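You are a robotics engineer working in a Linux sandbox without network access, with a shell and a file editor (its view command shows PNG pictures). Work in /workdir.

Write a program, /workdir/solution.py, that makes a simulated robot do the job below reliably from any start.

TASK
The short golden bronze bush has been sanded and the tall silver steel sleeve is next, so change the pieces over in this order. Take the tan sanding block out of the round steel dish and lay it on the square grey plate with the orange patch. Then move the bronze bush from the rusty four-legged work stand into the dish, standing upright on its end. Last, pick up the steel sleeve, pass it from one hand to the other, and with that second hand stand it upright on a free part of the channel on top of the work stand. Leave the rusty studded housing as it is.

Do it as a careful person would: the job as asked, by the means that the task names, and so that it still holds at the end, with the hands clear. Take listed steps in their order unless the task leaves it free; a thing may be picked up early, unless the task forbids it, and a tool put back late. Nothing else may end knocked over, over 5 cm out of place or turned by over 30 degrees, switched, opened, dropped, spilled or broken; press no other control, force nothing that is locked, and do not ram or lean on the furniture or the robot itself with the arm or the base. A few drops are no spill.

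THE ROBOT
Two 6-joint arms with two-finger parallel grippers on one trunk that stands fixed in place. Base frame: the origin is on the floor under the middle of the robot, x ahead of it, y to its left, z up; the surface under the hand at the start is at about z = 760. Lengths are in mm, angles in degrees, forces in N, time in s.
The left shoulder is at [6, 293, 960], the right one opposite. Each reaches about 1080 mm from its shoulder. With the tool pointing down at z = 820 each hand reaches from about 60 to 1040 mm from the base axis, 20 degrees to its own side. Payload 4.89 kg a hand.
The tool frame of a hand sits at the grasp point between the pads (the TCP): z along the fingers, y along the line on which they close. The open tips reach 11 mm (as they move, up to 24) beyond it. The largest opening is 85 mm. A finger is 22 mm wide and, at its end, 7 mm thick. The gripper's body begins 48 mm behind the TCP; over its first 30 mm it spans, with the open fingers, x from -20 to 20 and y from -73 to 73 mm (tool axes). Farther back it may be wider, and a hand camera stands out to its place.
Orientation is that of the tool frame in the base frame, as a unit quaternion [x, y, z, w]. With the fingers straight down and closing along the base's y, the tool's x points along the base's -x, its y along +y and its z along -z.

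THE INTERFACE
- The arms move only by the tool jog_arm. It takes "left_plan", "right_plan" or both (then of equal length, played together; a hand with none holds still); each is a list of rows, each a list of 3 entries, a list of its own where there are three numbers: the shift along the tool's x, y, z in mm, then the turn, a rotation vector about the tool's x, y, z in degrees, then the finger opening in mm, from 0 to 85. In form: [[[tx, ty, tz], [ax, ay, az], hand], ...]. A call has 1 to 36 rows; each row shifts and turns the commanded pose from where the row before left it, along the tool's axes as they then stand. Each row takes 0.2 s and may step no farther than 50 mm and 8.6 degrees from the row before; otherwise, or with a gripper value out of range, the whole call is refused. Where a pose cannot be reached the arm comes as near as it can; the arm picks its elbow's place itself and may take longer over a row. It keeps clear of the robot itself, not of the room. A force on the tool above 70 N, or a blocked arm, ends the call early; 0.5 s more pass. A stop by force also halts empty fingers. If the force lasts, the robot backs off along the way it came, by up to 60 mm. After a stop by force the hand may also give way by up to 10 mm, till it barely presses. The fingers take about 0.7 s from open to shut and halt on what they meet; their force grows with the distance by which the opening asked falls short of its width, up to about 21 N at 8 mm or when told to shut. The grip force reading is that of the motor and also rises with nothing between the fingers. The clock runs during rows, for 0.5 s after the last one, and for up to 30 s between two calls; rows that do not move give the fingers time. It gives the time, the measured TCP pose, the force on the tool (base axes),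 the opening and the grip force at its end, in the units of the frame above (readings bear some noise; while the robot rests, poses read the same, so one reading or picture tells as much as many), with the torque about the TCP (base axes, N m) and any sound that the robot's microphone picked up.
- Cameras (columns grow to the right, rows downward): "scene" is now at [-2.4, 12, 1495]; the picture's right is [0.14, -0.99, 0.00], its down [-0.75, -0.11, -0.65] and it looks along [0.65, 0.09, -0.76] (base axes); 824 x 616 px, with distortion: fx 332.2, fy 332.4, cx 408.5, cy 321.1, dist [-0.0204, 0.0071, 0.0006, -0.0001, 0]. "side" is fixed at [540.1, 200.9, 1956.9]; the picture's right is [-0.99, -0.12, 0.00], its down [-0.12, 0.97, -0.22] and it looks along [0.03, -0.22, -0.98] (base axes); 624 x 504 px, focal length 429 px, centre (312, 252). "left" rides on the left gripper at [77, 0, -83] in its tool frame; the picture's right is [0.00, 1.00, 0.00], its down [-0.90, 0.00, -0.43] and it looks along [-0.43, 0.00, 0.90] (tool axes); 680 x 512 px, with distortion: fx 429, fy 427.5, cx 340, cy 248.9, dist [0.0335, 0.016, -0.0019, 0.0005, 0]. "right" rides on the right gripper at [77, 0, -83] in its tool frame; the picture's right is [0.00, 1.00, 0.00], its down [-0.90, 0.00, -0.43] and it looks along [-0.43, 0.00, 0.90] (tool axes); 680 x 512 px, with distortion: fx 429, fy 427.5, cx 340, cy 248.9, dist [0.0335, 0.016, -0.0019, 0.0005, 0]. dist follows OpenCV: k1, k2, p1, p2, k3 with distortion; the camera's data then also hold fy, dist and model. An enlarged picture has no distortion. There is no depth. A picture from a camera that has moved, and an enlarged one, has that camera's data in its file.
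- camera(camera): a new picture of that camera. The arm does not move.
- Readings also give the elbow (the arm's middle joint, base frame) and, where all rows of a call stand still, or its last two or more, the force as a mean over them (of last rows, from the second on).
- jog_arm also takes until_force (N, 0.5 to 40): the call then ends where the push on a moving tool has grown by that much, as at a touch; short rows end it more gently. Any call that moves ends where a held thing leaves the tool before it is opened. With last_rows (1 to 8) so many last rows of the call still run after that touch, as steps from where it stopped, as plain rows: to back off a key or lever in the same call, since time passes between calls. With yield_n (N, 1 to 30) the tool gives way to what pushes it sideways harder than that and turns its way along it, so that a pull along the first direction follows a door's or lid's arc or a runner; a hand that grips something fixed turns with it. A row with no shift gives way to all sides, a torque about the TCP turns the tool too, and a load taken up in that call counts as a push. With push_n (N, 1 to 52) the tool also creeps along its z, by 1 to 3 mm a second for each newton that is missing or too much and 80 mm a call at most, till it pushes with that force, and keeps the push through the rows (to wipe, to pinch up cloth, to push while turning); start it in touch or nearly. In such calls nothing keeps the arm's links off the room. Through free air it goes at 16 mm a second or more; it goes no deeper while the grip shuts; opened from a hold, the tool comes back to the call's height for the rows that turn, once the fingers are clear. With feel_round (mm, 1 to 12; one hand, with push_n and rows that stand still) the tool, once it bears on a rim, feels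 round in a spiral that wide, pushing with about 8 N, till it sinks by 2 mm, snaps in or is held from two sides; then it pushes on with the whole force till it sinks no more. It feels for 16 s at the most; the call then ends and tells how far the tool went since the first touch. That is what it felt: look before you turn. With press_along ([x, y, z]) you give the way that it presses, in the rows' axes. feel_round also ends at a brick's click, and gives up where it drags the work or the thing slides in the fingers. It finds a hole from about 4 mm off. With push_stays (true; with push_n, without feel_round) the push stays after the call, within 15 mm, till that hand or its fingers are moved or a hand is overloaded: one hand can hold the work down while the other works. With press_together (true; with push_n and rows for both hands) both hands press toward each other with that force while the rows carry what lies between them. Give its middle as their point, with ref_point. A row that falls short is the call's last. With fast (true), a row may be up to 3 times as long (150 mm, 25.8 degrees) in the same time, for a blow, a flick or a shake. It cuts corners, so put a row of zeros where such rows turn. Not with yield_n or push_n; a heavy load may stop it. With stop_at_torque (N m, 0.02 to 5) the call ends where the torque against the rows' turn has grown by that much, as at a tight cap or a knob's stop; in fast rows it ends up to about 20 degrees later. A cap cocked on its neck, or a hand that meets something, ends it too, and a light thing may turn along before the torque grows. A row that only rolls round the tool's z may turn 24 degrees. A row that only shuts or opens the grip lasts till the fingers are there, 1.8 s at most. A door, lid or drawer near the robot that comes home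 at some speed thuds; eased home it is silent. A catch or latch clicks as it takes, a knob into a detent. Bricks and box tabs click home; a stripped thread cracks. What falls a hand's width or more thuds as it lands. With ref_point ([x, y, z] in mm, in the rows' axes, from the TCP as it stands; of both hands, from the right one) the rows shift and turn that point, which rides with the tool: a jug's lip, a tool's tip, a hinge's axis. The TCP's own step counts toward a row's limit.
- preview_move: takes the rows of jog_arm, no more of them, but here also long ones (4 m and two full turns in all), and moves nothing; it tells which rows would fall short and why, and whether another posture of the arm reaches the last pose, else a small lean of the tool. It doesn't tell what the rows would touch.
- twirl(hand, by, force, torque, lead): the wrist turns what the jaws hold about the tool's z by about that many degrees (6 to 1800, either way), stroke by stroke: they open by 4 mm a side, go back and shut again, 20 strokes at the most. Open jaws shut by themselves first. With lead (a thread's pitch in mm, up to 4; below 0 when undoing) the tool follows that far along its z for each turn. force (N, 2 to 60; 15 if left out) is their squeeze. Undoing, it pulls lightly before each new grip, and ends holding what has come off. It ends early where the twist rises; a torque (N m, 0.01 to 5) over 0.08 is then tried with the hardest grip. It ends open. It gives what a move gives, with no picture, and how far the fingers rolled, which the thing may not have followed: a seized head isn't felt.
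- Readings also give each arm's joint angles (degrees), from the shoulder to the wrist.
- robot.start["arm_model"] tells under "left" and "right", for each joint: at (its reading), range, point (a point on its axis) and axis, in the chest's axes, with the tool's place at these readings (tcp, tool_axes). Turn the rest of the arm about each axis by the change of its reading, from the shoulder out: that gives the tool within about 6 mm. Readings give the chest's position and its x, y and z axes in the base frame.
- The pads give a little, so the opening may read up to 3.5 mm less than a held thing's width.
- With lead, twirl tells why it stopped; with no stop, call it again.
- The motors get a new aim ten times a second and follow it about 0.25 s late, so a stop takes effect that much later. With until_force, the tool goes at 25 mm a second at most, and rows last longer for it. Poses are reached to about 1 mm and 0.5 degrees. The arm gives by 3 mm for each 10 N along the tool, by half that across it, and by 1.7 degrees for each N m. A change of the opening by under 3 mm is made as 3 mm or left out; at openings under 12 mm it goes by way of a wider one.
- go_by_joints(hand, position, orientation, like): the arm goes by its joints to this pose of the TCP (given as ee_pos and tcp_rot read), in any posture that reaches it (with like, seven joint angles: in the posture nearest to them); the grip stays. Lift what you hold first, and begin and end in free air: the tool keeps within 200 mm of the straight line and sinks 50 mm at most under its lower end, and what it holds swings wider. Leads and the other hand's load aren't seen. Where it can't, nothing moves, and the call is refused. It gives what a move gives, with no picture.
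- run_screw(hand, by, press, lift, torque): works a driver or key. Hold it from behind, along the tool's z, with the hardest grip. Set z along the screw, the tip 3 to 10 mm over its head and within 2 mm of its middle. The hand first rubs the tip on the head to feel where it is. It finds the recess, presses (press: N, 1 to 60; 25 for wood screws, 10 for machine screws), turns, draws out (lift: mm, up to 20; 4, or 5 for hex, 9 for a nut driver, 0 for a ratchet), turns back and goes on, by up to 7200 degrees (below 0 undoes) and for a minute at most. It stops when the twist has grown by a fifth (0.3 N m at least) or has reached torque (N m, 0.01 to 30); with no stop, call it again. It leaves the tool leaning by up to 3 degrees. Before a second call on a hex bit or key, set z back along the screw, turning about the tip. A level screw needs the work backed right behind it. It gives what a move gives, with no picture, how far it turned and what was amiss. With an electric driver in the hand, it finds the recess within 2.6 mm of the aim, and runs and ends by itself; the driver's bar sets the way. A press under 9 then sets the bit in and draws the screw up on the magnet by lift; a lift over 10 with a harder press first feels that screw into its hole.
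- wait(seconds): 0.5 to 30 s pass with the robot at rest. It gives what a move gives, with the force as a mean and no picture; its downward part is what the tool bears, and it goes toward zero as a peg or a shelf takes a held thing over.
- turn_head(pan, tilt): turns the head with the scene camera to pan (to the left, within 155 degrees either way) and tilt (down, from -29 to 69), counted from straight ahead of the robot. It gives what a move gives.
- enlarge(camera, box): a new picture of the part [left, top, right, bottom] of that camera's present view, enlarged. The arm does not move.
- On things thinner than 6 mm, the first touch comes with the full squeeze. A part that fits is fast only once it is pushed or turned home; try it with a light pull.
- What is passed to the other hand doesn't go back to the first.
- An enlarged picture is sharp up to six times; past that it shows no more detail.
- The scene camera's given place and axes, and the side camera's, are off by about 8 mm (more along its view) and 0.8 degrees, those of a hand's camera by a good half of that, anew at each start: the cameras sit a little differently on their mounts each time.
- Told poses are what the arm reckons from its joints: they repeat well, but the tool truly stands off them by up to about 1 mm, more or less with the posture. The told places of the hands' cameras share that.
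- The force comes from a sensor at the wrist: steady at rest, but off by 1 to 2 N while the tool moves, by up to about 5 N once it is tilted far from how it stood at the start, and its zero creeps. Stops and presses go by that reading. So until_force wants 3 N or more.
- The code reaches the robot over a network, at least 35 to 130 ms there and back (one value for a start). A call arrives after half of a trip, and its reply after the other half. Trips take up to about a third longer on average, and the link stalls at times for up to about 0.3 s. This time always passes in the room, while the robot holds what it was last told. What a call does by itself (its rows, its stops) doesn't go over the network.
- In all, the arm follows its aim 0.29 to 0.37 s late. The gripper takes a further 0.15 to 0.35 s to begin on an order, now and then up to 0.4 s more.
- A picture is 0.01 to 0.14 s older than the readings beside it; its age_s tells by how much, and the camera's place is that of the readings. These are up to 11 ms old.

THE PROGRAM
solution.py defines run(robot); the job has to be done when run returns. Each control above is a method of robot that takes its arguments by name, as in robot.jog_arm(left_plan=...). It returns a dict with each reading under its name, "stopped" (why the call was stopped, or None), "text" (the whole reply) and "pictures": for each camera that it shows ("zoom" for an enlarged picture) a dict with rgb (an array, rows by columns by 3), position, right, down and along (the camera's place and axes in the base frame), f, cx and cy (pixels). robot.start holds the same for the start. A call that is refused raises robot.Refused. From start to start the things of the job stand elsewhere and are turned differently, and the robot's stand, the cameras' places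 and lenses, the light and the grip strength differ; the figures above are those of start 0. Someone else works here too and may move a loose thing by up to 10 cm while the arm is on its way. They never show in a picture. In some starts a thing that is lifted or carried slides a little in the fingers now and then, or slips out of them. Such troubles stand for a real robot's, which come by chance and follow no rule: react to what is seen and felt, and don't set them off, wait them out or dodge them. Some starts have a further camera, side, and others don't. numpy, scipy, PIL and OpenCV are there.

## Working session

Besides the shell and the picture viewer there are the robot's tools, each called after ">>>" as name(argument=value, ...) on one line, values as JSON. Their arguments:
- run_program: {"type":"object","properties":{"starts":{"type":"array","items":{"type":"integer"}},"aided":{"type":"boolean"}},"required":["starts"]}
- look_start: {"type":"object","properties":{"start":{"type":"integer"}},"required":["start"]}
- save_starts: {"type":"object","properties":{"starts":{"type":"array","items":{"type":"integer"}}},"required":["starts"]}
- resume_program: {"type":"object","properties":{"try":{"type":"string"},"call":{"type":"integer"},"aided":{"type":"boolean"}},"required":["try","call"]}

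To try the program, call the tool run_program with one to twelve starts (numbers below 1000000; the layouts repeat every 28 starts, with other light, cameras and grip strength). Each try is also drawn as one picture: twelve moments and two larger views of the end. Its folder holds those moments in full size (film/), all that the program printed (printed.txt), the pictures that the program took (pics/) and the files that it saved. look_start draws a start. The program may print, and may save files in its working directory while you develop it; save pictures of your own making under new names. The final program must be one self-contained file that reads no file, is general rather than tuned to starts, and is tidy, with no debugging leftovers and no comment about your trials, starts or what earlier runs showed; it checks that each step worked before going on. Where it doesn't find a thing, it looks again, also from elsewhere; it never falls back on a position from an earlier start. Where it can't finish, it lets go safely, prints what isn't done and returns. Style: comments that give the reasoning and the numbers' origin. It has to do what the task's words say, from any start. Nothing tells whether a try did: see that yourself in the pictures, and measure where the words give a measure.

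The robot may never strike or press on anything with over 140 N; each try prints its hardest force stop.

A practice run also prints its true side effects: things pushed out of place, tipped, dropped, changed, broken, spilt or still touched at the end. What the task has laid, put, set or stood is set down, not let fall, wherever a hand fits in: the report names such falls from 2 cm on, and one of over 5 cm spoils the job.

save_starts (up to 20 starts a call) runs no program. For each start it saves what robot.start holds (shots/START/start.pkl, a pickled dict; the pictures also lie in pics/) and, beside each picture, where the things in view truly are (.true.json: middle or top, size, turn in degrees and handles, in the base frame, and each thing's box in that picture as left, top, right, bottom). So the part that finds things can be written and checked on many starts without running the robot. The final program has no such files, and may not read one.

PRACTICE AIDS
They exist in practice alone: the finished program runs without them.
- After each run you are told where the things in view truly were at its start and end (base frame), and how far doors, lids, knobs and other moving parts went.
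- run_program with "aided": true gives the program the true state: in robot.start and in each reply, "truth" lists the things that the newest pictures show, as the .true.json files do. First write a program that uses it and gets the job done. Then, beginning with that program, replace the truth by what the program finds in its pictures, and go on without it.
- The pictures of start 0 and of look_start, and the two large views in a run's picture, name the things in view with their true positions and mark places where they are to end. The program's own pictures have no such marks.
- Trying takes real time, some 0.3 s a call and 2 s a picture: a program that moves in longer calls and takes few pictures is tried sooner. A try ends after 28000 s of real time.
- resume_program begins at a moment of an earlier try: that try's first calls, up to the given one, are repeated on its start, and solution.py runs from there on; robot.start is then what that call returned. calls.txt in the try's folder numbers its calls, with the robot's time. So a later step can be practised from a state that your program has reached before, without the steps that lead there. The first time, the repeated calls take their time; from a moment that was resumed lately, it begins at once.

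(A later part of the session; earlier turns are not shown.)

```bash
cd /workdir && sed -n 1,520p solution.py
```

```text
"""Changes the work pieces over: sanding block to the plate, bush to the dish, sleeve to the stand.

The program first surveys the bench. That calibrates the cameras against each other, maps the
clutter, and finds the things of the job by fitting their outlines to the pictures. Each grip and
each route is then chosen for its clearance in that model. A thing is watched until the fingers
close on it, carried low, set down by touch and looked at again. Whatever has been moved, has
slipped or doesn't rest as it should is searched for and fetched anew.

Lengths are in mm, angles in degrees, forces in N. A pose of a hand is (x, y, z, heading, tilt):
the fingers lean by `tilt` from straight down toward `heading` and close along a level line.
"""
import copy
import itertools
from collections import namedtuple

import cv2
import numpy as np
from scipy import ndimage
from scipy.optimize import least_squares, minimize
from scipy.spatial.distance import cdist
from scipy.spatial.transform import Rotation

EAST, NORTH, UP = np.eye(3)
BENCH = 760.0                          # the height of the bench top, from the robot's data
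AREA = (280.0, -760.0, 1160.0, 680.0)  # x and y from, x and y to: all that the hands can reach
WIDEST = 85.0                          # the grippers' largest opening
UPRIGHT = 6                            # a smaller lean is the error of a fit: no tube can rest so

# A score is the share of an outline that lies on edges. Shade and weak contrast can hide half of a
# true outline, and a stray edge can cover a third of a false one. SURE lies between the two; FAIR
# is enough for a thing that is just where it was expected.
SURE, FAIR = 0.36, 0.27


class Setback(Exception):
    """A try went wrong in a way that a new look and another try can mend."""


class Stuck(Exception):
    """The job can't be finished."""


def unit(v):
    return v / np.maximum(np.linalg.norm(v, axis=-1, keepdims=True), 1e-9)


def wrapped(angle):
    return (angle + 180) % 360 - 180


def bearing(v):
    return np.degrees(np.arctan2(v[..., 1], v[..., 0]))


def turned(yaw, pitch=0.0, roll=0.0):
    return Rotation.from_euler("ZYX", [yaw, pitch, roll], degrees=True).as_matrix()


def square(reach, step):
    """Level shifts on a grid, up to `reach` either way."""
    ticks = np.arange(step / 2 - reach, reach, step)
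    return np.array([(x, y, 0.0) for x in ticks for y in ticks])


# ---------------------------------------------------------------------------------- pictures

class View:
    """An undistorted picture, and its camera's place as corrected by the mount's error."""

    def __init__(self, picture, mount):
        self.matrix = np.array([[picture["f"], 0, picture["cx"] - 0.5],
                                [0, picture.get("fy", picture["f"]), picture["cy"] - 0.5],
                                [0, 0, 1.0]])
        rgb = np.ascontiguousarray(picture["rgb"], np.uint8)
        free = np.ones(rgb.shape[:2], np.uint8)
        if picture.get("dist") is not None:
            rgb, free = (cv2.undistort(image, self.matrix, np.array(picture["dist"], float))
                         for image in (rgb, free))
        self.told = (np.array(picture["position"], float),
                     np.array([picture[key] for key in ("right", "down", "along")], float).T)
        self.correct(mount)
        self.free = cv2.erode(free, np.ones((5, 5), np.uint8), borderValue=0)
        # In logarithms, contrast and hue don't depend on the exposure; 12 quiets the dark grain.
        self.log = np.log(rgb.astype(np.float32) + 12)
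        self.edge_maps = {}

    def correct(self, mount):
        """`mount` is the camera's shift and turn from its told place, in its own axes."""
        position, axes = self.told
        self.position = position + axes @ mount[:3]
        self.axes = axes @ Rotation.from_rotvec(mount[3:], degrees=True).as_matrix()

    def without(self, balls):
        """A copy in which the pixels of these balls (x, y, z, radius) count as unseen."""
        view = copy.copy(self)
        view.free, view.edge_maps = self.free.copy(), {}
        for ball in balls:
            (u, v), depth = self.project(ball[:3])
            if depth > ball[3] + 10 and max(abs(u), abs(v)) < 5000:
                radius = 1.15 * self.matrix[0, 0] * ball[3] / depth + 5  # with room for the model's error
                cv2.circle(view.free, (int(u), int(v)), int(radius), 0, -1)
        return view

    def project(self, points):
        q = (points - self.position) @ (self.axes @ self.matrix.T)
        return q[..., :2] / np.maximum(q[..., 2:], 1.0), q[..., 2]

    def on_bench(self, pixels):
        rays = np.c_[pixels, np.ones(len(pixels))] @ np.linalg.inv(self.matrix).T @ self.axes.T
        return self.position + rays * ((BENCH - self.position[2]) / rays[:, 2:])

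    def flatten(self, image, z, cell):
        """The image as it falls on the level z over AREA: columns along x, rows along y."""
        corner = np.array([AREA[0], AREA[1], z]) - self.position
        warp = self.matrix @ self.axes.T @ np.c_[cell * EAST, cell * NORTH, corner]
        size = int((AREA[2] - AREA[0]) / cell), int((AREA[3] - AREA[1]) / cell)
        return cv2.warpPerspective(image, warp, size, flags=cv2.INTER_LINEAR | cv2.WARP_INVERSE_MAP)

    def texture(self):
        """The fine pattern at even contrast, which the arms' soft shadows leave unchanged."""
        grey = self.log.mean(axis=2)
        band = cv2.GaussianBlur(grey, (0, 0), 1.1) - cv2.GaussianBlur(grey, (0, 0), 4.5)
        return band / np.sqrt(cv2.GaussianBlur(band * band, (0, 0), 4.5) + 0.004 ** 2) * self.free

    def edges(self, level):
        """For the picture halved `level` times: edge direction (2), visibility and warmth.

        The direction is that of the doubled angle, so that dark-to-light and light-to-dark count
        alike and plain grain cancels out. Its length is about 1 on the crest of any clear edge.
        Warmth is log(red / blue).
        """
        if level not in self.edge_maps:
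            image, free = self.log, self.free.astype(np.float32)
            for _ in range(level):
                image, free = cv2.pyrDown(image), cv2.pyrDown(free)
            image = cv2.GaussianBlur(image, (0, 0), 0.7)
            gx, gy = (cv2.Sobel(image, -1, k, 1 - k, scale=1 / 8) for k in (1, 0))
            xx, xy, yy = ((a * b).mean(axis=2) for a, b in ((gx, gx), (gx, gy), (gy, gy)))
            scale = free / (cv2.dilate(xx + yy, np.ones((3, 3))) + 0.025 ** 2)
            doubled = cv2.GaussianBlur(np.dstack([(xx - yy) * scale, 2 * xy * scale]), (0, 0), 0.8)
            self.edge_maps[level] = np.dstack([1.4 * doubled, free, image[..., 0] - image[..., 2]])
        return self.edge_maps[level]

    def evidence(self, thing, shifts, grain):
        """For each shift of the thing, the shares of its outline that lie on edges and that are in
        sight, and of its skin that have the right hue and are in sight. `grain` is the tolerance."""
        eye = thing.local(self.position)
        outline, skin = thing.shape.outline(eye), thing.shape.skin(eye)
        n = len(outline)
        points = thing.placed(np.vstack([outline[:, :3], skin[:, :3]]))
        pixels, depth = self.project(points + shifts[:, None])
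        pixels[depth < 30] = -99
        middle = np.array(self.free.shape[::-1]) / 2
        if thing.shape.edge_on(eye) or not (np.abs(pixels - middle) < middle).all(axis=2).any():
            return np.zeros((4, len(shifts)))
        onward = thing.placed(outline[:, :3] + outline[:, 3:])
        along = self.project(onward)[0] - self.project(points[:n])[0]
        length = np.minimum(np.linalg.norm(along, axis=1), 60)
        normal = 2 * np.arctan2(along[:, 0], -along[:, 1])
        crests = grain * self.matrix[0, 0] / np.linalg.norm(eye) / 2.8  # each is 2.8 px wide at any level
        level = int(np.clip(np.ceil(np.log2(crests)), 0, 3))
        spots = (pixels / 2 ** level).astype(np.float32)
        a, b, seen, warmth = cv2.split(cv2.remap(self.edges(level), spots, None, cv2.INTER_LINEAR))
        on_edge = a[:, :n] @ (length * np.cos(normal)) + b[:, :n] @ (length * np.sin(normal))
        in_sight = seen[:, :n] @ length
        whole = np.maximum(in_sight, min(length.sum(), 500) + 1e-6)  # from near by, 500 px are plenty
        off_hue = np.maximum(skin[:, 3] - warmth[:, n:], warmth[:, n:] - skin[:, 4])
        return np.array([on_edge / whole, in_sight / whole,
                         (np.clip(1 - off_hue / 0.1, 0, 1) * seen[:, n:]).mean(axis=1),
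                         seen[:, n:].mean(axis=1)])


def bench_matches(views):
    """Pixels of the same patches of bench, for each pair of views."""
    cell, half, reach = 1.5, 16, 22  # patches of 48 mm; uncalibrated views disagree by under 33 mm
    maps = [(v.flatten(v.texture(), BENCH, cell), v.flatten(v.free, BENCH, cell)) for v in views]
    edge, matches = half + reach, []
    for i, j in itertools.combinations(range(len(views)), 2):
        if np.linalg.norm(views[i].told[0] - views[j].told[0]) < 20:
            continue
        both = cv2.erode(maps[i][1] & maps[j][1], np.ones((2 * half + 9,) * 2, np.uint8))
        pairs = []
        for r, c in edge + 2 * half * np.argwhere(both[edge:-edge:2 * half, edge:-edge:2 * half]):
            s = cv2.matchTemplate(maps[j][0][r - edge:r + edge, c - edge:c + edge],
                                  maps[i][0][r - half:r + half, c - half:c + half], cv2.TM_CCOEFF_NORMED)
            _, best, _, (u, v) = cv2.minMaxLoc(s)
            if best > 0.5 and 0 < min(u, v) and max(u, v) < 2 * reach:
                shift = [k - reach + (a - b) / (2 * (a + b - 2 * best) - 1e-9)  # a parabola's top
                         for k, a, b in ((u, s[v, u - 1], s[v, u + 1]), (v, s[v - 1, u], s[v + 1, u]))]
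                pairs.append([(c, r), np.add((c, r), shift)])
        if pairs:
            spots = np.insert(np.array(pairs) * cell + AREA[:2], 2, BENCH, axis=2)
            matches.append((i, j, views[i].project(spots[:, 0])[0], views[j].project(spots[:, 1])[0]))
    return matches


def calibrate(views, cameras):
    """Finds the mount errors with which all views agree on the bench, and corrects the views.

    Returns the errors by camera, and how many patches then agree within a millimetre.
    """
    names = sorted(set(cameras))
    # The robot's data give 8 mm and 0.8 degrees for the head, a good half of that for a hand.
    spread = np.concatenate([np.repeat([8, 0.8], 3) * (1 if name == "scene" else 0.55) for name in names])
    x = np.zeros(len(spread))

    def misfit(x):
        for view, name in zip(views, cameras):
            view.correct(x.reshape(-1, 6)[names.index(name)])
        gaps = [(views[i].on_bench(a) - views[j].on_bench(b))[:, :2].ravel() for i, j, a, b in matches]
        return np.concatenate([x / spread] + gaps)

    for scales in ((6.0, 2.0), (1.0, 0.5)):  # ever less heed to patches that lie above the bench
        matches = bench_matches(views)
        for scale in scales:
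            x = least_squares(misfit, x, loss="cauchy", f_scale=scale, x_scale=spread).x
        gaps = misfit(x)[len(x):].reshape(-1, 2)
    return dict(zip(names, x.reshape(-1, 6))), int((np.linalg.norm(gaps, axis=1) < 1).sum())


def height_map(views, cell):
    """The height over the bench at which the views' textures agree best; NaN where they never do."""
    window = (7, 7)
    textures = [np.dstack([view.texture(), view.free.astype(np.float32)]) for view in views]
    best, heights = 0.3, np.nan  # a correlation must beat chance by 0.3
    for height in np.arange(0, 200, 4.0):
        total = power = count = 0
        for view, texture in zip(views, textures):
            flat, seen = cv2.split(view.flatten(texture, BENCH + height, cell))
            total, power, count = total + flat, power + flat * flat, count + seen
        count, power = cv2.erode(count, np.ones(window)), cv2.blur(power, window)
        products = cv2.blur(total * total, window) - power  # summed over all pairs of views
        agree = products / np.maximum((count - 1) * (power + 0.05 * count), 1e-3)
        chance = 0.55 / np.sqrt(np.maximum(count * (count - 1) / 2, 1))
        agree = np.where(count > 1.9, agree - chance, 0)
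        heights, best = np.where(agree > best, height, heights), np.maximum(best, agree)
    return heights


# ------------------------------------------------------------------------------------ things
# An outline is a list of points with the step to the next one. A skin is a list of points with
# the range of warmth to be seen there. A solid is a function that gives the distance from it.

def line(a, b, n):
    a, b = np.array(a, float), np.array(b, float)
    return np.c_[a + np.outer((np.arange(n) + 0.5) / n, b - a), np.tile((b - a) / n, (n, 1))]


def arc(radius, z, n, middle=0.0, half=np.pi, centre=(0, 0)):
    angle = middle + half * ((2 * np.arange(n) + 1) / n - 1)
    c, s, step = np.cos(angle), np.sin(angle), 2 * half * radius / n
    return np.c_[centre[0] + radius * c, centre[1] + radius * s, np.full(n, z),
                 -step * s, step * c, np.zeros(n)]


def rectangle(x, y, z, corner=0):
    return np.vstack([line((s * x, corner - y, z), (s * x, y - corner, z), 10) for s in (-1, 1)]
                     + [line((corner - x, s * y, z), (x - corner, s * y, z), 10) for s in (-1, 1)])


def painted(points, warmth):
    return np.c_[points[:, :3], np.tile(warmth, (len(points), 1))]


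def box(*ranges):
    middle, half = np.mean(ranges, axis=1), np.ptp(ranges, axis=1) / 2

    def distance(points):
        out = np.abs(points - middle) - half
        return np.linalg.norm(np.maximum(out, 0), axis=1) + np.minimum(out.max(axis=1), 0)
    return distance


def ring(radii, heights):
    section = box(radii, heights)
    return lambda points: section(np.c_[np.hypot(points[:, 0], points[:, 1]), points[:, 2]])


class Shape:
    """A thing's looks and bulk. `bound` is a radius round it, `balls` fill one that is carried."""

    def __init__(self, name, bound, solids, edges=None, hues=None, balls=None):
        self.name, self.bound, self.solids = name, bound, solids
        self.edges, self.hues, self.balls = edges, hues, balls

    def outline(self, eye):
        return self.edges

    def skin(self, eye):
        return self.hues

    def edge_on(self, eye):
        """The block's outline is its top face; from low down that is a line, and fits any line."""
        return self is BLOCK and eye[2] < 0.35 * np.linalg.norm(eye)


class Tube(Shape):
    """A tube round the z axis; its outline depends on where it is seen from."""

    def __init__(self, name, radius, bore, length, side_hue, rim_hue):
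        self.radius, self.bore, self.end = radius, bore, length / 2
        self.side_hue, self.rim_hue = side_hue, rim_hue
        balls = [(*p[:3], 9) for z in np.linspace(9 - self.end, self.end - 9, int(length / 25) + 1)
                 for p in arc(radius - 9, z, 6)]
        super().__init__(name, np.hypot(radius, self.end), [ring((bore, radius), (-self.end, self.end))],
                         balls=np.array(balls))

    def outline(self, eye):
        near, facing = np.copysign(self.end, eye[2]), np.arctan2(eye[1], eye[0])
        half = np.arccos(self.radius / max(np.hypot(eye[0], eye[1]), self.radius))
        parts = [arc(self.radius, -near, 8, facing, half)]
        if abs(eye[2]) > self.end:
            parts += [arc(self.radius, near, 20), arc(self.bore, near, 16)]
        else:
            parts += [arc(self.radius, near, 12, facing, half)]
        for angle in (facing - half, facing + half):
            flank = self.radius * np.cos(angle), self.radius * np.sin(angle)
            parts.append(line((*flank, -near), (*flank, near), int(self.end / 5) + 3))
        return np.vstack(parts)

    def skin(self, eye):
        near, facing = np.copysign(self.end, eye[2]), np.arctan2(eye[1], eye[0])
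        parts = [painted(arc(self.radius, k * near, 3, facing, 1.2), self.side_hue) for k in (-0.6, 0, 0.6)]
        if abs(eye[2]) > self.end + 0.3 * np.hypot(eye[0], eye[1]):
            parts.append(painted(arc((self.radius + self.bore) / 2, near, 8), self.rim_hue))
        return np.vstack(parts)


# The sizes and hues are measured on the parts themselves. The bench's warmth is 0.3 to 0.45.
BRONZE, RUST, STEEL, CORK = (0.7, 1.7), (0.5, 1.7), (-0.2, 0.36), (0.35, 0.8)
BUSH = Tube("bronze bush", 24.5, 20, 50, side_hue=BRONZE, rim_hue=(0.45, 1.6))
SLEEVE = Tube("steel sleeve", 20, 10, 170, side_hue=(-0.2, 0.55), rim_hue=STEEL)  # mirrors the bench
BLOCK = Shape(
    "sanding block", 65, [box((-55, 55), (-31, 31), (-15, 15))],
    edges=rectangle(54.5, 30.5, 14, 4), hues=painted(rectangle(42, 20, 15)[::3], CORK),
    balls=np.array(list(itertools.product(np.linspace(-45, 45, 6), (-21, 0, 21), (-5, 5), [10]))))

# The plate, the dish and the stand have their origin in the middle of the face that bears things.
PLATE_TOP, DISH_FLOOR, CHANNEL_FLOOR = BENCH + 14, BENCH + 14, BENCH + 205
PLATE = Shape(
    "grey plate", 97, [box((-68, 68), (-68, 68), (-14, 0))],
    edges=np.vstack([rectangle(68, 68, 0, 12)]
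                    + [arc(4, 0, 8, centre=hole) for hole in itertools.product((-55.5, 55.5), repeat=2)]),
    hues=np.vstack([painted(arc(60, 0, 12), (-0.2, 0.24)), painted(arc(15, 0, 6), RUST)]))
DISH = Shape(
    "steel dish", 83, [ring((-66, 66), (-14, 0)), ring((63, 71), (-8, 14)), ring((69, 77), (12, 29))],
    edges=arc(75, 28, 48), hues=painted(arc(62, 16, 16), STEEL))

# The stand's x runs across the channel, from its low wall to its high one.
CHANNEL_END = 127
STAND = Shape(
    "work stand", 300,
    [box((-56, -45), (-128, 128), (-5, 44)), box((-55, 55), (-128, 128), (-5, 0)),  # low wall, floor
     box((51, 60), (-128, 128), (-5, 28)), box((56, 68), (-128, 128), (25, 61)),    # high wall
     box((-119, 152), (-145, 138), (-33, -5))]                                      # frame, then legs
    + [box(x, y, (-205, -5)) for x in ((-119, -88), (121, 152)) for y in ((-145, -113), (107, 138))],
    edges=np.vstack([
        line((-116, -140, -6), (-117, 137, -6), 16), line((-116, -100, -32), (-117, 100, -32), 12),  # frame
        line((-89, -110, -5), (-89, 110, -5), 14), line((-118, 137, -7), (152, 139, -6), 16),
        line((-118, -144, -4), (-50, -144, -4), 5),
        line((-49, -126, 43), (-49, 127, 43), 16), line((-55, -126, -5), (-56, 127, -5), 16),  # low wall
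        line((-55, 127, -5), (-49, 127, 43), 4), line((-55, -128, -5), (-47, -126, 43), 4),
        line((63, 20, 60), (64, 128, 60), 8), line((53, 128, 0), (62, 128, 58), 4),  # high wall
        line((-118, 134, -35), (-115, 134, -205), 10), line((-118, 107, -35), (-116, 107, -205), 10),  # legs
        line((-114, -141, -35), (-114, -141, -205), 10)]),
    hues=painted(np.vstack([line((-52, -110, 20), (-52, 110, 20), 8),
                            line((-103, -120, -5), (-103, 120, -5), 8)]), RUST))

# The housing has its origin in its top flange; the second solid covers the studs. It is wider than
# the channel, so it rests aslant on one wall: these sizes give the height, offset and lean to fit from.
HOUSING_TOP, HOUSING_OFF, HOUSING_LEAN = 73, 17, 25
HOUSING = Shape(
    "studded housing", 80, [ring((-55, 55), (-54, 1)), ring((-44, 44), (0, 22))],
    edges=np.vstack([arc(52, 0, 40)] + [arc(52, z, 20, np.pi, 1.4) for z in (-9, -44)]),
    hues=painted(arc(45, 0, 12), (0.3, 1.7)))


class Thing:
    """A shape in a place, with the score that the pictures gave it there."""

    def __init__(self, shape, centre, axes, score=0.0):
        self.shape, self.centre, self.axes, self.score = shape, np.array(centre, float), axes, score

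    def local(self, points):
        return (points - self.centre) @ self.axes

    def placed(self, points):
        return self.centre + points @ self.axes.T

    def shifted(self, shift, score=0.0):
        return Thing(self.shape, self.centre + shift, self.axes, score)

    def lean(self):
        """The angle from upright, whichever end is up."""
        return np.degrees(np.arccos(min(1.0, abs(self.axes[2, 2]))))

    def succeeding(self, last):
        """A tube that was `last` elsewhere, with z toward the end that was its top. The ends look
        alike, but one that has toppled has its top away from where it stood."""
        if self.lean() < 60:
            top = UP
        else:
            top = self.centre - last.centre if last.lean() < 60 else last.axes[:, 2]
        sign = np.copysign(1, top @ self.axes[:, 2])
        return Thing(self.shape, self.centre, self.axes * (1, sign, sign), self.score)

    def balls(self):
        return np.c_[self.placed(self.shape.balls[:, :3]), self.shape.balls[:, 3]]

    def foot(self):
        """The height of a carried shape's lowest point."""
        rise = np.abs(self.axes[2])
        if isinstance(self.shape, Tube):
            return self.centre[2] - self.shape.end * rise[2] - self.shape.radius * np.hypot(*rise[:2])
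        return self.centre[2] - rise @ (self.shape.balls[-1, :3] + self.shape.balls[-1, 3])

    def resting(self, spot):
        """The thing as it is turned, with its foot on that spot."""
        return self.shifted(spot - (*self.centre[:2], self.foot()))

    def distance(self, points):
        """From each point to the thing; beyond 120 mm a lower bound will do."""
        local = self.local(points)
        result = np.sqrt(np.einsum("ij,ij->i", local, local)) - self.shape.bound
        near = result < 120
        result[near] = np.min([solid(local[near]) for solid in self.shape.solids], axis=0)
        return result

    def in_sight(self, views):
        return sum(view.evidence(self, np.zeros((1, 3)), 3.0)[1, 0] for view in views)

    def scores(self, views, grain, shifts=np.zeros((1, 3)), doubt=0.05):
        """For each shift, the share of the outline on edges. It is lessened by wrong hues, by
        `doubt` where few views show the thing, and where no view shows half of it."""
        evidence = np.reshape([view.evidence(self, shifts, grain) for view in views], (-1, 4, len(shifts)))
        on_edge, outline, on_hue, skin = evidence.sum(axis=0)
        enough = np.minimum(2 * (evidence[:, 1].max(axis=0, initial=0) + doubt), 1)
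        return enough * on_edge / (outline + doubt) * (0.25 + 0.75 * (on_hue + 0.05) / (skin + 0.05))


def search(views, seeds, shifts, grain, keep=1):
    """The best distinct places among all shifts of all seeds."""
    hits = []
    for seed in seeds:
        scores = seed.scores(views, grain, shifts, doubt=0.4)
        hits.append(seed.shifted(shifts[scores.argmax()], scores.max()))
    kept = []
    for hit in sorted(hits, key=lambda hit: -hit.score):
        if len(kept) < keep and all(np.linalg.norm(hit.centre - other.centre) > 15
                                    or np.abs(hit.axes - other.axes).max() > 0.4 for other in kept):
            kept.append(hit)
    return kept


def fit(views, thing, slides=(EAST, NORTH), spins=(), grains=(3.0, 1.0)):
    """Refines a place, by shifts along `slides` and turns about `spins`, from coarse to fine."""
    slides, spins = np.reshape(slides, (-1, 3)), np.reshape(spins, (-1, 3))

    def moved(x):
        turn = Rotation.from_rotvec(x[len(slides):] @ spins / thing.shape.bound)  # x is mm at its edge
        return Thing(thing.shape, thing.centre + x[:len(slides)] @ slides, turn.as_matrix() @ thing.axes)

    x = np.zeros(len(slides) + len(spins))
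    corners = np.vstack([np.eye(len(x)), np.full(len(x), -1 / len(x))])
    for grain in grains:
        x = minimize(lambda x: -moved(x).scores(views, grain)[0], x, method="Nelder-Mead",
                     options=dict(initial_simplex=x + 0.7 * grain * corners, xatol=grain / 8, fatol=1,
                                  maxfev=50 * len(x))).x
    best = moved(x)
    best.score = best.scores(views, 2.0)[0]
    return best


# -------------------------------------------------------------------------------------- arms

CAMERA_AT, CAMERA_AIM = np.array([77.0, 0, -83]), np.array([-0.43, 0, 0.90])  # in the tool's axes


def tool_axes(poses):
    heading, tilt = np.radians(poses[..., 3]), np.radians(poses[..., 4])
    z = np.stack([np.sin(tilt) * np.cos(heading), np.sin(tilt) * np.sin(heading), -np.cos(tilt)], -1)
    y = np.stack([-np.sin(heading), np.cos(heading), 0 * heading], -1)
    return np.stack([np.cross(y, z), y, z], -1)


def pose_of(position, axes):
    heading = bearing(axes[:, 1]) - 90
    tilt = np.degrees(np.arctan2(axes[:, 2] @ turned(heading)[:, 0], -axes[2, 2]))
    return np.r_[position, heading, tilt]


def poses_at(point, inside, headings, tilts):
    """Poses of all headings and tilts that have the point at `inside` in the tool's axes."""
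    poses = np.array([(*point, heading, tilt) for heading in headings for tilt in tilts], float)
    poses[:, :3] -= tool_axes(poses) @ inside
    return poses


def backed(poses, distance):
    return np.concatenate([poses[..., :3] - distance * tool_axes(poses)[..., 2], poses[..., 3:]], -1)


def raised(poses, height):
    return poses + (0, 0, height, 0, 0)


def gripper_balls(opening, closed):
    """Balls that fill the gripper, with the fingers as long as they get at the opening `closed`."""
    h = opening / 2
    tip = np.sqrt(57.15 ** 2 - (closed / 2 - 4.7) ** 2) - 31.9  # they swing on 57 mm links: 11 to 25 mm
    balls = [(0, 0, -68, 20), (0, 0, -105, 38), (0, 0, -135, 40), (0, 0, -165, 42), (0, 0, -200, 44),
             (77, 0, -90, 26), (48, 0, -112, 16)]  # the body and the camera
    for side in (-1, 1):
        balls += [(x, side * (h + 3.5), tip - back, 4) for x in (-7, 0, 7) for back in (4, 12, 21, 31)]
        balls += [(0, side * (h + 8), tip - back, 8) for back in (20, 32)]
        balls += [(0, side * y, z, 13) for y, z in ((h + 11, tip - 44), (h + 20, tip - 54),
                                                    (h / 2 + 40, tip / 2 - 70), (60, -87))]
        balls += [(x, side * y, z, 10) for x in (-10, 10)
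                  for y, z in ((h / 2 + 12, -58), (12, -60), (35, -80))]
    return np.array(balls, float)
```

```bash
cd /workdir && sed -n 520,1000p solution.py
```

```text
    return np.array(balls, float)


class Arm:
    """One arm: its model, its moves and what it holds (`load`, a Thing in the tool's axes)."""

    def __init__(self, robot, readings, name):
        self.robot, self.readings, self.name = robot, readings, name
        self.side = 1 if name == "left" else -1
        self.base = np.array([60.0, 420 * self.side, 960])  # as the links below: from arm_model
        self.opening, self.load, self.load_width = WIDEST, None, 0.0

    def frame(self):
        return (np.array(self.readings[self.name + "_ee_pos"], float),
                Rotation.from_quat(self.readings[self.name + "_tcp_rot"]).as_matrix())

    def pose(self):
        return self.unwound(pose_of(*self.frame()))

    def width(self):
        return float(np.clip(self.readings[self.name + "_gripper_width"], 0, WIDEST))

    def emptied(self):
        """Whether the fingers, which keep squeezing, have gone on past the load's width."""
        return bool(self.load) and self.width() < self.load_width - 3

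    def held(self):
        position, axes = self.frame()
        return Thing(self.load.shape, position + axes @ self.load.centre, axes @ self.load.axes)

    def hold(self, thing):
        position, axes = self.frame()
        self.load = Thing(thing.shape, (thing.centre - position) @ axes, axes.T @ thing.axes)

    def joints(self, poses):
        """The arm's bearing, its joints from the wrist to the shoulder, and the slack: about how
        many mm the tool is from the end of the reach, a joint's stop or the arm's own links."""
        axes = tool_axes(poses)
        wrist = poses[..., :3] - 242 * axes[..., 2]
        out = wrist - self.base
        radius = np.hypot(out[..., 0], out[..., 1])
        angle = np.radians(bearing(out)) + self.side * np.arcsin(133.3 / np.maximum(radius, 134))
        across = np.stack([-np.sin(angle), np.cos(angle), 0 * angle], -1)
        link = unit(np.cross(axes[..., 2], across))
        knuckle = wrist - 99.7 * link
        end = knuckle + 133.3 * self.side * across
        span = np.linalg.norm(end - self.base, axis=-1, keepdims=True)
        way = (end - self.base) / span
        forward = np.clip((span ** 2 + 425 ** 2 - 392.2 ** 2) / (2 * span), -425, 425)
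        elbow = self.base + forward * way + np.sqrt(425 ** 2 - forward ** 2) * np.cross(way, across)
        sideways = self.side * np.degrees(np.arcsin(np.clip((axes[..., 2] * across).sum(-1), -1, 1)))
        roll = np.degrees(np.arccos(np.clip(-(link * axes[..., 0]).sum(-1), -1, 1)))
        # The limits are those that preview_move tells of; a degree counts as 3 mm. Sideways, the hand
        # meets its own forearm on one side, and the wrist locks on the other.
        slack = np.min([805 - span[..., 0], span[..., 0] - 250, radius - 230, wrist[..., 0] - 170,
                        3 * (52 - sideways), 3 * (70 + sideways), 3 * (168 - roll)], axis=0)
        inward = -138 * self.side * across
        return np.degrees(angle), (wrist, knuckle, end, elbow, elbow + inward, self.base + inward), slack

    def unwound(self, pose):
        """The heading counted so that turning to it doesn't pass the wrist's stop."""
        ahead = self.joints(pose)[0]
        return np.r_[pose[:3], ahead + wrapped(pose[3] - ahead), pose[4]]

    def balls(self, poses, own, whole=False):
        """At each pose, the balls `own` (in the tool's axes) and those of the wrist and forearm,
        or of the whole arm."""
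        joints = self.joints(poses)[1]
        links = [(2, 50), (3, 50), (8 if whole else 4, 45)] + [(3, 80), (8, 58)] * whole  # balls, radius
        limb = [(joints[k] + (joints[k + 1] - joints[k]) * i / n, r)
                for k, (n, r) in enumerate(links) for i in range(n + whole)]
        hand = poses[..., None, :3] + own[:, :3] @ np.swapaxes(tool_axes(poses), -1, -2)
        centres = np.concatenate([hand, np.stack([centre for centre, _ in limb], -2)], -2)
        radii = np.broadcast_to(np.r_[own[:, 3], [r for _, r in limb]], centres.shape[:-1])
        return np.concatenate([centres, radii[..., None]], -1)

    def body(self):
        return self.balls(self.pose(), gripper_balls(self.width(), self.width()), whole=True)

    def jog(self, rows, **options):
        """Plays rows, 36 to a call. Returns whether a touch ended them; a lost load is a Setback."""
        for first in range(0, len(rows), 36):
            reply = self.robot.jog_arm(**{self.name + "_plan": rows[first:first + 36]}, **options)
            self.readings.update(reply)
            why = reply["stopped"] or ""
            if "left the tool" in why or self.emptied():
                raise Setback("what was held has slipped out of the fingers")
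            if why:
                return True
        return False

    def follow(self, poses, **options):
        """Goes through the poses, a row each. Returns whether a touch ended the move."""
        position, axes = self.frame()
        rows = []
        for pose in poses:
            shift, turn = pose[:3] - position, Rotation.from_matrix(axes.T @ tool_axes(pose))
            # A row may step by 50 mm and 8.6 degrees at most.
            parts = int(max(np.linalg.norm(shift) / 48, np.degrees(turn.magnitude()) / 8.3)) + 1
            part = Rotation.from_rotvec(turn.as_rotvec() / parts)
            for _ in range(parts):
                rows.append([(shift / parts @ axes).tolist(), part.as_rotvec(degrees=True).tolist(),
                             self.opening])
                axes = axes @ part.as_matrix()
            position = pose[:3]
        if self.jog(rows, **options):
            return True
        reached, turned_to = self.frame()
        if np.linalg.norm(reached - position) > 8 or np.abs(turned_to - axes).max() > 0.08:
            raise Setback(f"the {self.name} hand fell short of its aim")
        return False

    def go(self, pose, step, **options):
        """A straight move in rows of `step` mm; a degree counts as 4 mm, as it does at the wrist."""
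        start = self.pose()
        way = self.unwound(pose) - start
        rows = int(max(np.linalg.norm(way[:3]), 4 * np.abs(way[3:]).max()) / step) + 1
        return self.follow(start + np.outer(np.arange(1, rows + 1) / rows, way), **options)

    def fingers(self, opening):
        self.opening = float(opening)
        self.jog([[[0, 0, 0], [0, 0, 0], self.opening]] * 2)


# ---------------------------------------------------------------------------------- planning

BARRED = 1e4       # the cost of what can't be done
RUN_UP = 110       # a hand comes to a thing, and leaves it, along its fingers by this much
ALL_WAYS, BOTH_WAYS = np.arange(-180, 180, 10), np.array([0, 180])

# `load` is the thing in the tool's axes once the hand has risen by `hoist`; `width` is what the
# fingers close on.
Grip = namedtuple("Grip", "cost arm pose opening width load hoist")
# Where a thing is to go: what bears it (None for the bench), how high its foot comes in, and
# whether it is to stand (lean 0) or to lie (90).
Place = namedtuple("Place", "support spot hover lean", defaults=[0])


def crowding(gaps):
    """The cost of the gaps to the obstacles (last axis). The model is good to about 2 mm, so the
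    cost is steep under 10 mm, with a long tail that keeps the hands off things where they can be."""
    gaps = np.maximum(gaps, -5)
    return (100 * np.exp(-gaps / 5) + 4 * np.exp(-gaps / 30)).sum(-1) + BARRED * (gaps.min(-1) < 1)


def strain(arm, poses):
    """The cost of an awkward posture, and of a forearm that swings out past the surveyed bench."""
    _, joints, slack = arm.joints(poses)
    return (30 * np.exp(-np.maximum(slack, 0) / 25) + BARRED * (slack < 0)
            + 0.15 * np.maximum(np.abs(joints[2][..., 1]) - 480, 0))


def tilt_for(load, lean=0):
    """The tilt at which the hand holds its load at that lean; None for a tube held by its ends."""
    x, y, z = load.axes[:, 2]
    return None if abs(y) > 0.7 else wrapped(2 * (np.degrees(np.arctan2(x, z)) + lean)) / 2


def holds(thing, height):
    """The ways to take a thing: a point of it, that point in the tool's axes, the hand's headings,
    the width to close on, and a surcharge. A standing tube is taken `height` above its middle."""
    shape, centre = thing.shape, thing.centre
    if shape is BLOCK:  # across its width, with the tips 6 or 13 mm short of its underside
        axis = thing.axes[:, 0]
        return [(centre + off * axis, (0, 0, depth), bearing(axis) + BOTH_WAYS, 62, 0.6 * abs(off) + shallow)
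                for off in (0, -18, 18, -36, 36) for depth, shallow in ((10, 0), (17, 25))]
    axis = thing.axes[:, 2] * np.copysign(1, thing.axes[2, 2])
    width, along = 2 * shape.radius, bearing(axis) + BOTH_WAYS
    if thing.lean() < UPRIGHT:
        ways = [(centre + height * axis, (0, 0, 8), ALL_WAYS, width, 0)]
        if shape is BUSH:  # where there is no room round it: by its wall, 29 mm deep or at least 17
            inner = np.sqrt(shape.bore ** 2 - 11 ** 2)  # in the bore, the 22 mm pad bears on its edges
            ways += [(centre + (shape.end - 8) * axis, (0, side * (shape.radius + inner) / 2, depth),
                      ALL_WAYS, shape.radius - inner, surcharge)
                     for side in (-1, 1) for depth, surcharge in ((4, 25), (16, 85))]
        return ways
    ways = [(centre, (0, 0, 11), along, width, 0)]  # held by its middle, it doesn't swing
    if shape is SLEEVE:  # held near an end, it swings between the pads until it hangs
        ways += [(centre + off * axis, (0, 0, 11), along, width, 60 - 0.5 * abs(off))
                 for off in (58, 40, -58, -40)[:4 if thing.lean() > 80 else 2]]
    else:
        ways += [(centre + off * axis, (0, 0, 13), along, width, 20) for off in (-12, 12)]
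        if thing.lean() > 70:  # by its ends, only to bring it into the open
            ways += [(centre + 6 * UP, (0, 0, 8), along + 90, 2 * shape.end, 0)]
    return ways


def as_held(thing, point, pose):
    """How a thing taken at that point will sit in the hand, and how far the hand must rise first."""
    axes, centre, axis, hoist = tool_axes(pose), thing.centre, thing.axes[:, 2], 0
    if thing.shape is SLEEVE and thing.lean() >= UPRIGHT and (point != centre).any():
        off = (point - centre) @ axis
        centre, axis = point - abs(off) * UP, np.sign(off) * UP
        hoist = thing.centre[2] + 10 - (centre[2] - SLEEVE.end)  # clear of whatever it lay on
    x, y, z = axis @ axes
    # The flat pads square it up.
    squared = turned(0, 0, -90 * np.sign(y)) if abs(y) > 0.7 else turned(0, np.degrees(np.arctan2(x, z)))
    return Thing(thing.shape, (centre - pose[:3]) @ axes, squared), hoist


def cheapest_profile(track, levels, prices):
    """The level for each pose of a track, from the first pose's height to the last one's, and the
    total of the prices (by pose and level, for each mm) along the way."""
    low, high = np.sort(np.indices((len(levels),) * 2), axis=0)
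    total, origins = np.where(levels == track[0, 2], 0, np.inf), []
    for k in range(1, len(track)):
        summed = np.r_[0, np.cumsum(prices[k - 1] + prices[k]) / 2]
        onward = np.linalg.norm((track[k] - track[k - 1]) * (1, 1, 0, 2, 2))
        stride = np.hypot(onward, levels[high] - levels[low])
        through = total[:, None] + stride * (summed[high + 1] - summed[low]) / (high + 1 - low)
        origins.append(through.argmin(0))
        total = through.min(0)
    chosen = [int(np.argmax(levels == track[-1, 2]))]
    for origin in origins[::-1]:
        chosen.insert(0, origin[chosen[0]])
    return chosen, total[chosen[-1]]


class Room:
    """What is known of the bench, and the choice of grips and routes in it."""

    CELL = 5.0  # the grid of the maps

    def __init__(self, arms):
        self.arms = arms
        self.things = {}  # by shape, all but what a hand holds
        self.failed = []  # the poses at which a try has gone wrong
        self.heights = self.fence = self.clutter = self.bare = None

    def map_bench(self, views):
        """Maps the heights, and the distance from the wall and the gate on the right. Both begin
        where the bench ends, so the arms keep 30 mm inside a fence round the bench that was seen.
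        The fence also takes in the robot, and the open room ahead and to the left."""
        self.heights = height_map(views, self.CELL / 2)[::2, ::2].T
        parts, _ = ndimage.label(ndimage.binary_opening(self.heights <= 10))
        bench = np.argwhere(parts == np.bincount(parts[parts > 0]).argmax())
        posts = (np.array([(-300, -680), (-300, 900), (1300, 900), (1300, 0)]) - AREA[:2]) / self.CELL
        hull = cv2.convexHull(np.vstack([bench, posts])[:, ::-1].astype(np.int32))
        inside = cv2.fillConvexPoly(np.zeros(parts.shape, np.uint8), hull, 1)
        self.fence = ndimage.distance_transform_edt(inside, sampling=self.CELL) - 30

    def map_clutter(self):
        """Maps the distance from all else that is on the bench, and from its edges."""
        cells = np.argwhere(np.ones(self.heights.shape)) * self.CELL + AREA[:2]
        known = np.any([thing.distance(np.insert(cells, 2, thing.centre[2] - 10, axis=1)) < 30
                        for thing in self.things.values()], axis=0).reshape(self.heights.shape)
        # The opening drops stray matches, and the closing fills in what has no texture.
        tops = ndimage.grey_opening(np.where(known, 0, np.nan_to_num(self.heights)), 3)
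        tops = ndimage.grey_closing(tops, 5)
        filled = (np.arange(0, 300, self.CELL) <= tops[..., None]) & (tops[..., None] > 10)
        filled[0, 0, 0] = True  # a distance needs something to count from
        self.clutter = ndimage.distance_transform_edt(~filled, sampling=self.CELL).astype(np.float32)
        bench = ndimage.binary_closing((self.heights <= 10) | known, iterations=3)
        bare = ndimage.binary_fill_holes(bench) & (tops <= 10)
        self.bare = ndimage.distance_transform_edt(bare, sampling=self.CELL)

    def lookup(self, grid, points):
        cells = np.rint((points - (*AREA[:2], BENCH))[..., :grid.ndim] / self.CELL).astype(int)
        return grid[tuple(np.moveaxis(np.clip(cells, 0, np.array(grid.shape) - 1), -1, 0))]

    def gaps(self, balls, arm=None, without=()):
        """The gap between each set of balls and each obstacle: the bench, the fence, the clutter,
        the things but those `without`, and the arm other than `arm`."""
        points, radii = balls[..., :3].reshape(-1, 3), balls[..., 3]
        distances = [points[:, 2] - BENCH + 4]  # heights are surer than the rest
        distances += [self.lookup(grid, points) for grid in (self.fence, self.clutter) if grid is not None]
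        distances += [thing.distance(points) for thing in self.things.values() if thing.shape not in without]
        for other in self.arms:
            if arm and other is not arm:
                body = other.body()
                near = ((points > body[:, :3].min(0) - 150) & (points < body[:, :3].max(0) + 150)).all(1)
                distances.append(np.full(len(points), 150.0))
                distances[-1][near] = (cdist(points[near], body[:, :3]) - body[:, 3]).min(1)
        return np.stack([(d.reshape(radii.shape) - radii).min(-1) for d in distances], -1)

    def admits(self, thing):
        """Whether a loose thing can be there. Its middle is inside nothing else; and as the stand's
        rusty corners can pass for bronze, it isn't sunk into them by more than a fit's error."""
        balls = thing.balls()
        return (self.gaps(np.r_[thing.centre, 0][None], without=[thing.shape]).min() > 4
                and (self.things[STAND].distance(balls[:, :3]) - balls[:, 3]).min() > -7)

    def cost(self, arm, poses, own, lift=0, without=(), alone=False):
        """The cost of coming to each pose along the fingers and, with `lift`, from above."""
        ways = [backed(poses, k * RUN_UP) for k in (0, 0.1, 0.25, 0.5, 1)]
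        ways += [raised(poses, k * lift) for k in (0.3, 1) if lift]
        cost = strain(arm, np.array(ways)).max(0)
        able = cost < BARRED
        if able.any():
            gaps = self.gaps(arm.balls(np.array(ways)[:, able], own), None if alone else arm, without)
            cost[able] += crowding(gaps.min(0))
        for pose in self.failed:  # what has failed once is tried another way, if there is one
            cost += 60 * np.exp(-((wrapped(poses - pose) / (30, 30, 30, 15, 15)) ** 2).sum(-1))
        return cost

    def grips(self, arm, thing, height, tilt):
        """All grips of a thing, the best first. `tilt` is the hand's best once the thing is upright."""
        grips = []
        for point, inside, headings, width, surcharge in holds(thing, height):
            poses = poses_at(point, np.array(inside, float), headings, range(-75, 76, 5))
            # Fingers that are clear while open could still shut on a wall that the thing stands against.
            shut = self.gaps(arm.balls(poses, gripper_balls(width, width)), without=[thing.shape])
            poses = poses[shut.min(-1) > 0]
            rooms = (14,) if width < 10 else (14, 26, 45)  # a wall leaves only its bore for a finger
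            for opening in {min(width + room, WIDEST) for room in rooms}:
                costs = self.cost(arm, poses, gripper_balls(opening, width), lift=40)
                for pose, cost in zip(poses[costs < BARRED], costs[costs < BARRED]):
                    load, hoist = as_held(thing, point, pose)
                    final = np.r_[pose[:4], pose[4] if tilt_for(load) is None else tilt_for(load)]
                    cost += surcharge + 0.3 * abs(final[4] - tilt)
                    cost += 150 * (tool_axes(final)[2] @ load.axes[:, 2] < -0.7)  # the other end up
                    cost += 0.03 * abs(arm.unwound(pose)[3] - arm.joints(pose)[0])
                    grips.append(Grip(cost, arm, pose, opening, width, load, hoist))
        return sorted(grips, key=lambda grip: grip.cost)

    def poses_for(self, grip, place, headings):
        """Poses that put the load's foot on the place's spot."""
        tilt = tilt_for(grip.load, place.lean)
        tilt = grip.pose[4] if tilt is None else tilt
        axes = tool_axes(np.r_[place.spot, 0, tilt]) @ grip.load.axes
        return poses_at(Thing(grip.load.shape, place.spot, axes).resting(place.spot).centre,
                        grip.load.centre, headings, [tilt])

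    def setting(self, grip, place, headings=ALL_WAYS):
        """The cost and the pose of the best way to set a load down there and let it go."""
        poses = self.poses_for(grip, place, headings)
        costs = self.cost(grip.arm, poses, gripper_balls(grip.opening, grip.width), lift=place.hover,
                          without=[grip.load.shape], alone=True)
        taken_at = grip.arm.unwound(grip.pose)[3]
        costs += 0.03 * np.abs([grip.arm.unwound(pose)[3] - taken_at for pose in poses])
        costs += BARRED * (tilt_for(grip.load) is None and not place.lean)
        return costs.min(), poses[costs.argmin()]

    def open_spots(self, shape):
        """Spots on the bench within the reach of both hands, and the risk of each: what falls
        there may roll to an edge or against another thing, or a try has failed there before."""
        spots = square(300, 40) * (0.6, 1.1, 0) + (590, 60, BENCH)
        room = np.min([self.lookup(self.bare, spots)]  # at the foot, and at the height of the stand's frame
                      + [thing.distance(spots + height * UP) for height in (10, 185)
                         for other, thing in self.things.items() if other is not shape], axis=0)
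        spots, room = spots[room > 45], room[room > 45]
        return spots, 100 * np.exp(-room / 60) + sum(
            30 * np.exp(-np.linalg.norm(spots[:, :2] - pose[:2], axis=1) / 60) for pose in self.failed)

    def spare_place(self, thing):
        spots, risks = self.open_spots(thing.shape)
        if not len(spots):
            raise Stuck("no part of the bench is free")
        costs = risks + 0.05 * np.linalg.norm(spots - thing.centre, axis=1)
        return Place(None, spots[costs.argmin()], 25)

    def meeting(self, grip, taker, tilt, drop, goal):
        """The giver's pose for the best hand-over on the way to the goal. The taker comes at `tilt`
        from 150 degrees round, `drop` lower: that leaves 15 mm between the hands."""
        giver, own = grip.arm, gripper_balls(WIDEST, grip.width)
        spots, risks = self.open_spots(SLEEVE)
        costs = risks + 0.06 * cdist(spots, [grip.pose[:3], goal]).sum(1)
        best = BARRED, None
        for k in np.argsort(costs)[:40]:
            gives = self.poses_for(grip, Place(None, spots[k] + 35 * UP, 0), range(-180, 180, 15))
            takes = raised(gives, -drop) + (0, 0, 0, 150 * giver.side, 0)
            takes[:, 4] = tilt
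            total = costs[k] + sum(self.cost(arm, poses, own, without=[SLEEVE], alone=True)
                                   for arm, poses in ((giver, gives), (taker, takes)))
            total += 0.1 * np.abs(wrapped(gives[:, 3] + 75 * giver.side))  # each from its own side
            if total.min() < best[0]:
                best = total.min(), gives[total.argmin()]
        if best[1] is None:
            raise Stuck("there is no room for the hands to meet")
        return best[1]

    def prices(self, arm, grid, gap, load, cruise):
        """What each mm of a route costs at these poses.

        An empty hand goes high, over anything that may have been moved. A load goes with its foot
        at `cruise` wherever it can, so that it has little way to fall, and round things rather
        than over them.
        """
        prices = 1.0 + 300 * (gap < -4) + 300 * (arm.joints(grid)[2] < -6)
        if not load:
            return prices + (np.maximum(60 - gap, 0) / 12) ** 2 + np.maximum(1020 - grid[..., 2], 0) / 50
        balls = load.balls()
        foot = grid[..., 2] + (tool_axes(grid[:, :1])[..., 2, :] @ balls[:, :3].T - balls[:, 3]).min(-1)
        wanted = 30 if load.shape is SLEEVE else 18  # the sleeve's foot swings with any tilt
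        return (prices + (np.maximum(wanted - gap, 0) * 6 / wanted) ** 2
                + np.maximum((foot - cruise) / 40, (cruise - foot) / 4)
                + np.maximum(80 - self.lookup(self.bare, grid[..., :3]), 0) / 25)

    def route(self, arm, start, goal, own, load=None, cruise=0.0):
        """Poses, a row apart, from start to goal: the cheapest of five bends in plan, each with
        its best profile in height."""
        start, goal = arm.unwound(start), arm.unwound(goal)
        way, ends, without = goal - start, (start[2], goal[2]), [load.shape] if load else []
        levels = np.arange(BENCH + 10, 1320, 12.0)
        levels = np.unique(np.r_[levels[np.abs(levels[:, None] - ends).min(1) > 3], ends])
        count = int(max(np.linalg.norm(way[:2]), 3 * np.abs(way[3:]).max()) / 22) + 4
        share = np.r_[0, np.linspace(0, 1, count), 1]  # the ends twice, to rise and sink on the spot
        best = np.inf, None
        for bend in (0, -70, 70, -150, 150):
            track = start + np.outer(share, way)
            track[:, :3] += np.outer(bend * np.sin(np.pi * share), turned(bearing(way))[:, 1])
            track[[0, -1], 2] = ends
            grid = np.repeat(track[:, None], len(levels), axis=1)
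            grid[..., 2] = levels
            gap = self.gaps(arm.balls(grid, own), arm, without).min(-1)
            chosen, total = cheapest_profile(track, levels, self.prices(arm, grid, gap, load, cruise))
            path = np.arange(len(track)), chosen
            if total < best[0]:
                best = total, grid[path]
            if bend == 0 and not load and (gap[path] > 40).all():
                break  # nothing is in the way
        return self.paced(arm, best[1], own, without, 28 if load else 45)

    def paced(self, arm, corners, own, without, longest):
        """Cuts a path into rows. The arm lags and so rounds corners by about a third of a row;
        therefore no row is longer than the gap where it is."""
        strides = np.linalg.norm(np.diff(corners, axis=0) * (1, 1, 1, 5, 5), axis=1)
        marks = np.r_[0, np.cumsum(strides + 1e-6)]
        fine = np.linspace(0, marks[-1], int(marks[-1] / 4) + 2)
        path = np.column_stack([np.interp(fine, marks, column) for column in corners.T])
        gap = self.gaps(arm.balls(path, own), arm, without).min(-1)
        if gap.min() < min(gap[0], 0) - 4:
            raise Setback(f"there is no clear way for the {arm.name} hand")
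        rows = np.cumsum((fine[1] - fine[0]) / np.clip(ndimage.minimum_filter1d(gap, 5), 5, longest))
        ticks = np.linspace(rows[0], rows[-1], int(rows[-1] - rows[0]) + 2)[1:]
        return np.column_stack([np.interp(ticks, rows, column) for column in path.T])


# ----------------------------------------------------------------------------------- the job

# Out of the head's sight of the bench, and well above all that stands on it.
PARKED = {"left": (450, 420, 1230, 0, 0), "right": (400, -300, 1230, 0, 0)}
# Views from 550 mm up that overlap three deep; the headings differ so that a camera's shift can
# be told from its turn. They are given for the left hand and mirrored for the right.
SURVEY = [(540, 340, 1200, 40, -20), (710, 330, 1190, 0, -5),
          (670, 130, 1190, -45, -15), (520, 140, 1200, -90, -25)]
# The sleeve weighs 12 N and hangs straight when held above its middle. The giver takes it 31 mm
# under its top and carries it so low that it would still be between the pads if it slid down to the
# bench. The taker comes in flatter, 51 mm lower.
GIVER_HEIGHT, GIVER_TILT, GIVER_CRUISE = 54, 45, BENCH + 22
TAKER_HEIGHT, TAKER_TILT, TAKER_DROP = 8, 70, 51
# The bush is held where the fingers just clear the channel's low wall.
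BUSH_HEIGHT, BUSH_TILT, BLOCK_TILT = 11, 35, -15
STEPS = {BLOCK: "lay the sanding block on the grey plate", BUSH: "stand the bronze bush in the dish",
         SLEEVE: "pass the steel sleeve from hand to hand and stand it on the channel"}


def attitudes(shape, tier):
    """How a thing may be turned: as it should stand (tier 0), fallen over (1) or aslant (2).
    The turns are spaced so that its ends move by about 8 mm from one to the next."""
    if shape is STAND:  # its low wall faces the robot
        return [[turned(yaw) for yaw in range(-45, 46, 3)], [], []][tier]
    if shape is PLATE:
        return [[turned(yaw) for yaw in range(0, 90, 6)], [], []][tier]
    if shape is DISH:
        return [[np.eye(3)], [], []][tier]
    step = 15 if shape is BUSH else 6
    if shape is BLOCK:
        leans = (12, 0), (24, 0), (0, 15), (0, 30)
        return [[turned(yaw) for yaw in range(0, 180, step)], [],
                [turned(yaw, *lean) for yaw in range(0, 360, 9) for lean in leans]][tier]
    return [[np.eye(3)], [turned(yaw, 90) for yaw in range(0, 180, step)],
            [turned(yaw, lean) for lean in (20, 35, 50, 65, 78) for yaw in range(0, 360, step + 3)]][tier]


class Job:
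    def __init__(self, robot):
        self.robot, self.readings = robot, dict(robot.start)
        self.left, self.right = self.arms = [Arm(robot, self.readings, name) for name in ("left", "right")]
        self.room = Room(self.arms)
        self.things = self.room.things
        self.mounts = {camera: np.zeros(6) for camera in ("left", "right", "scene")}
        self.grips = {}         # by arm, the grip that it holds with
        self.set_down = set()   # what has been set down by hand and not been lifted since
        self.missed = {}        # by shape, where a hand came for it in vain
        self.setbacks = 0       # how many tries have failed since the last grasp
        self.passed = False     # the left hand has had the sleeve from the right
        self.surveyed, self.overview = False, None

    # Looking
```

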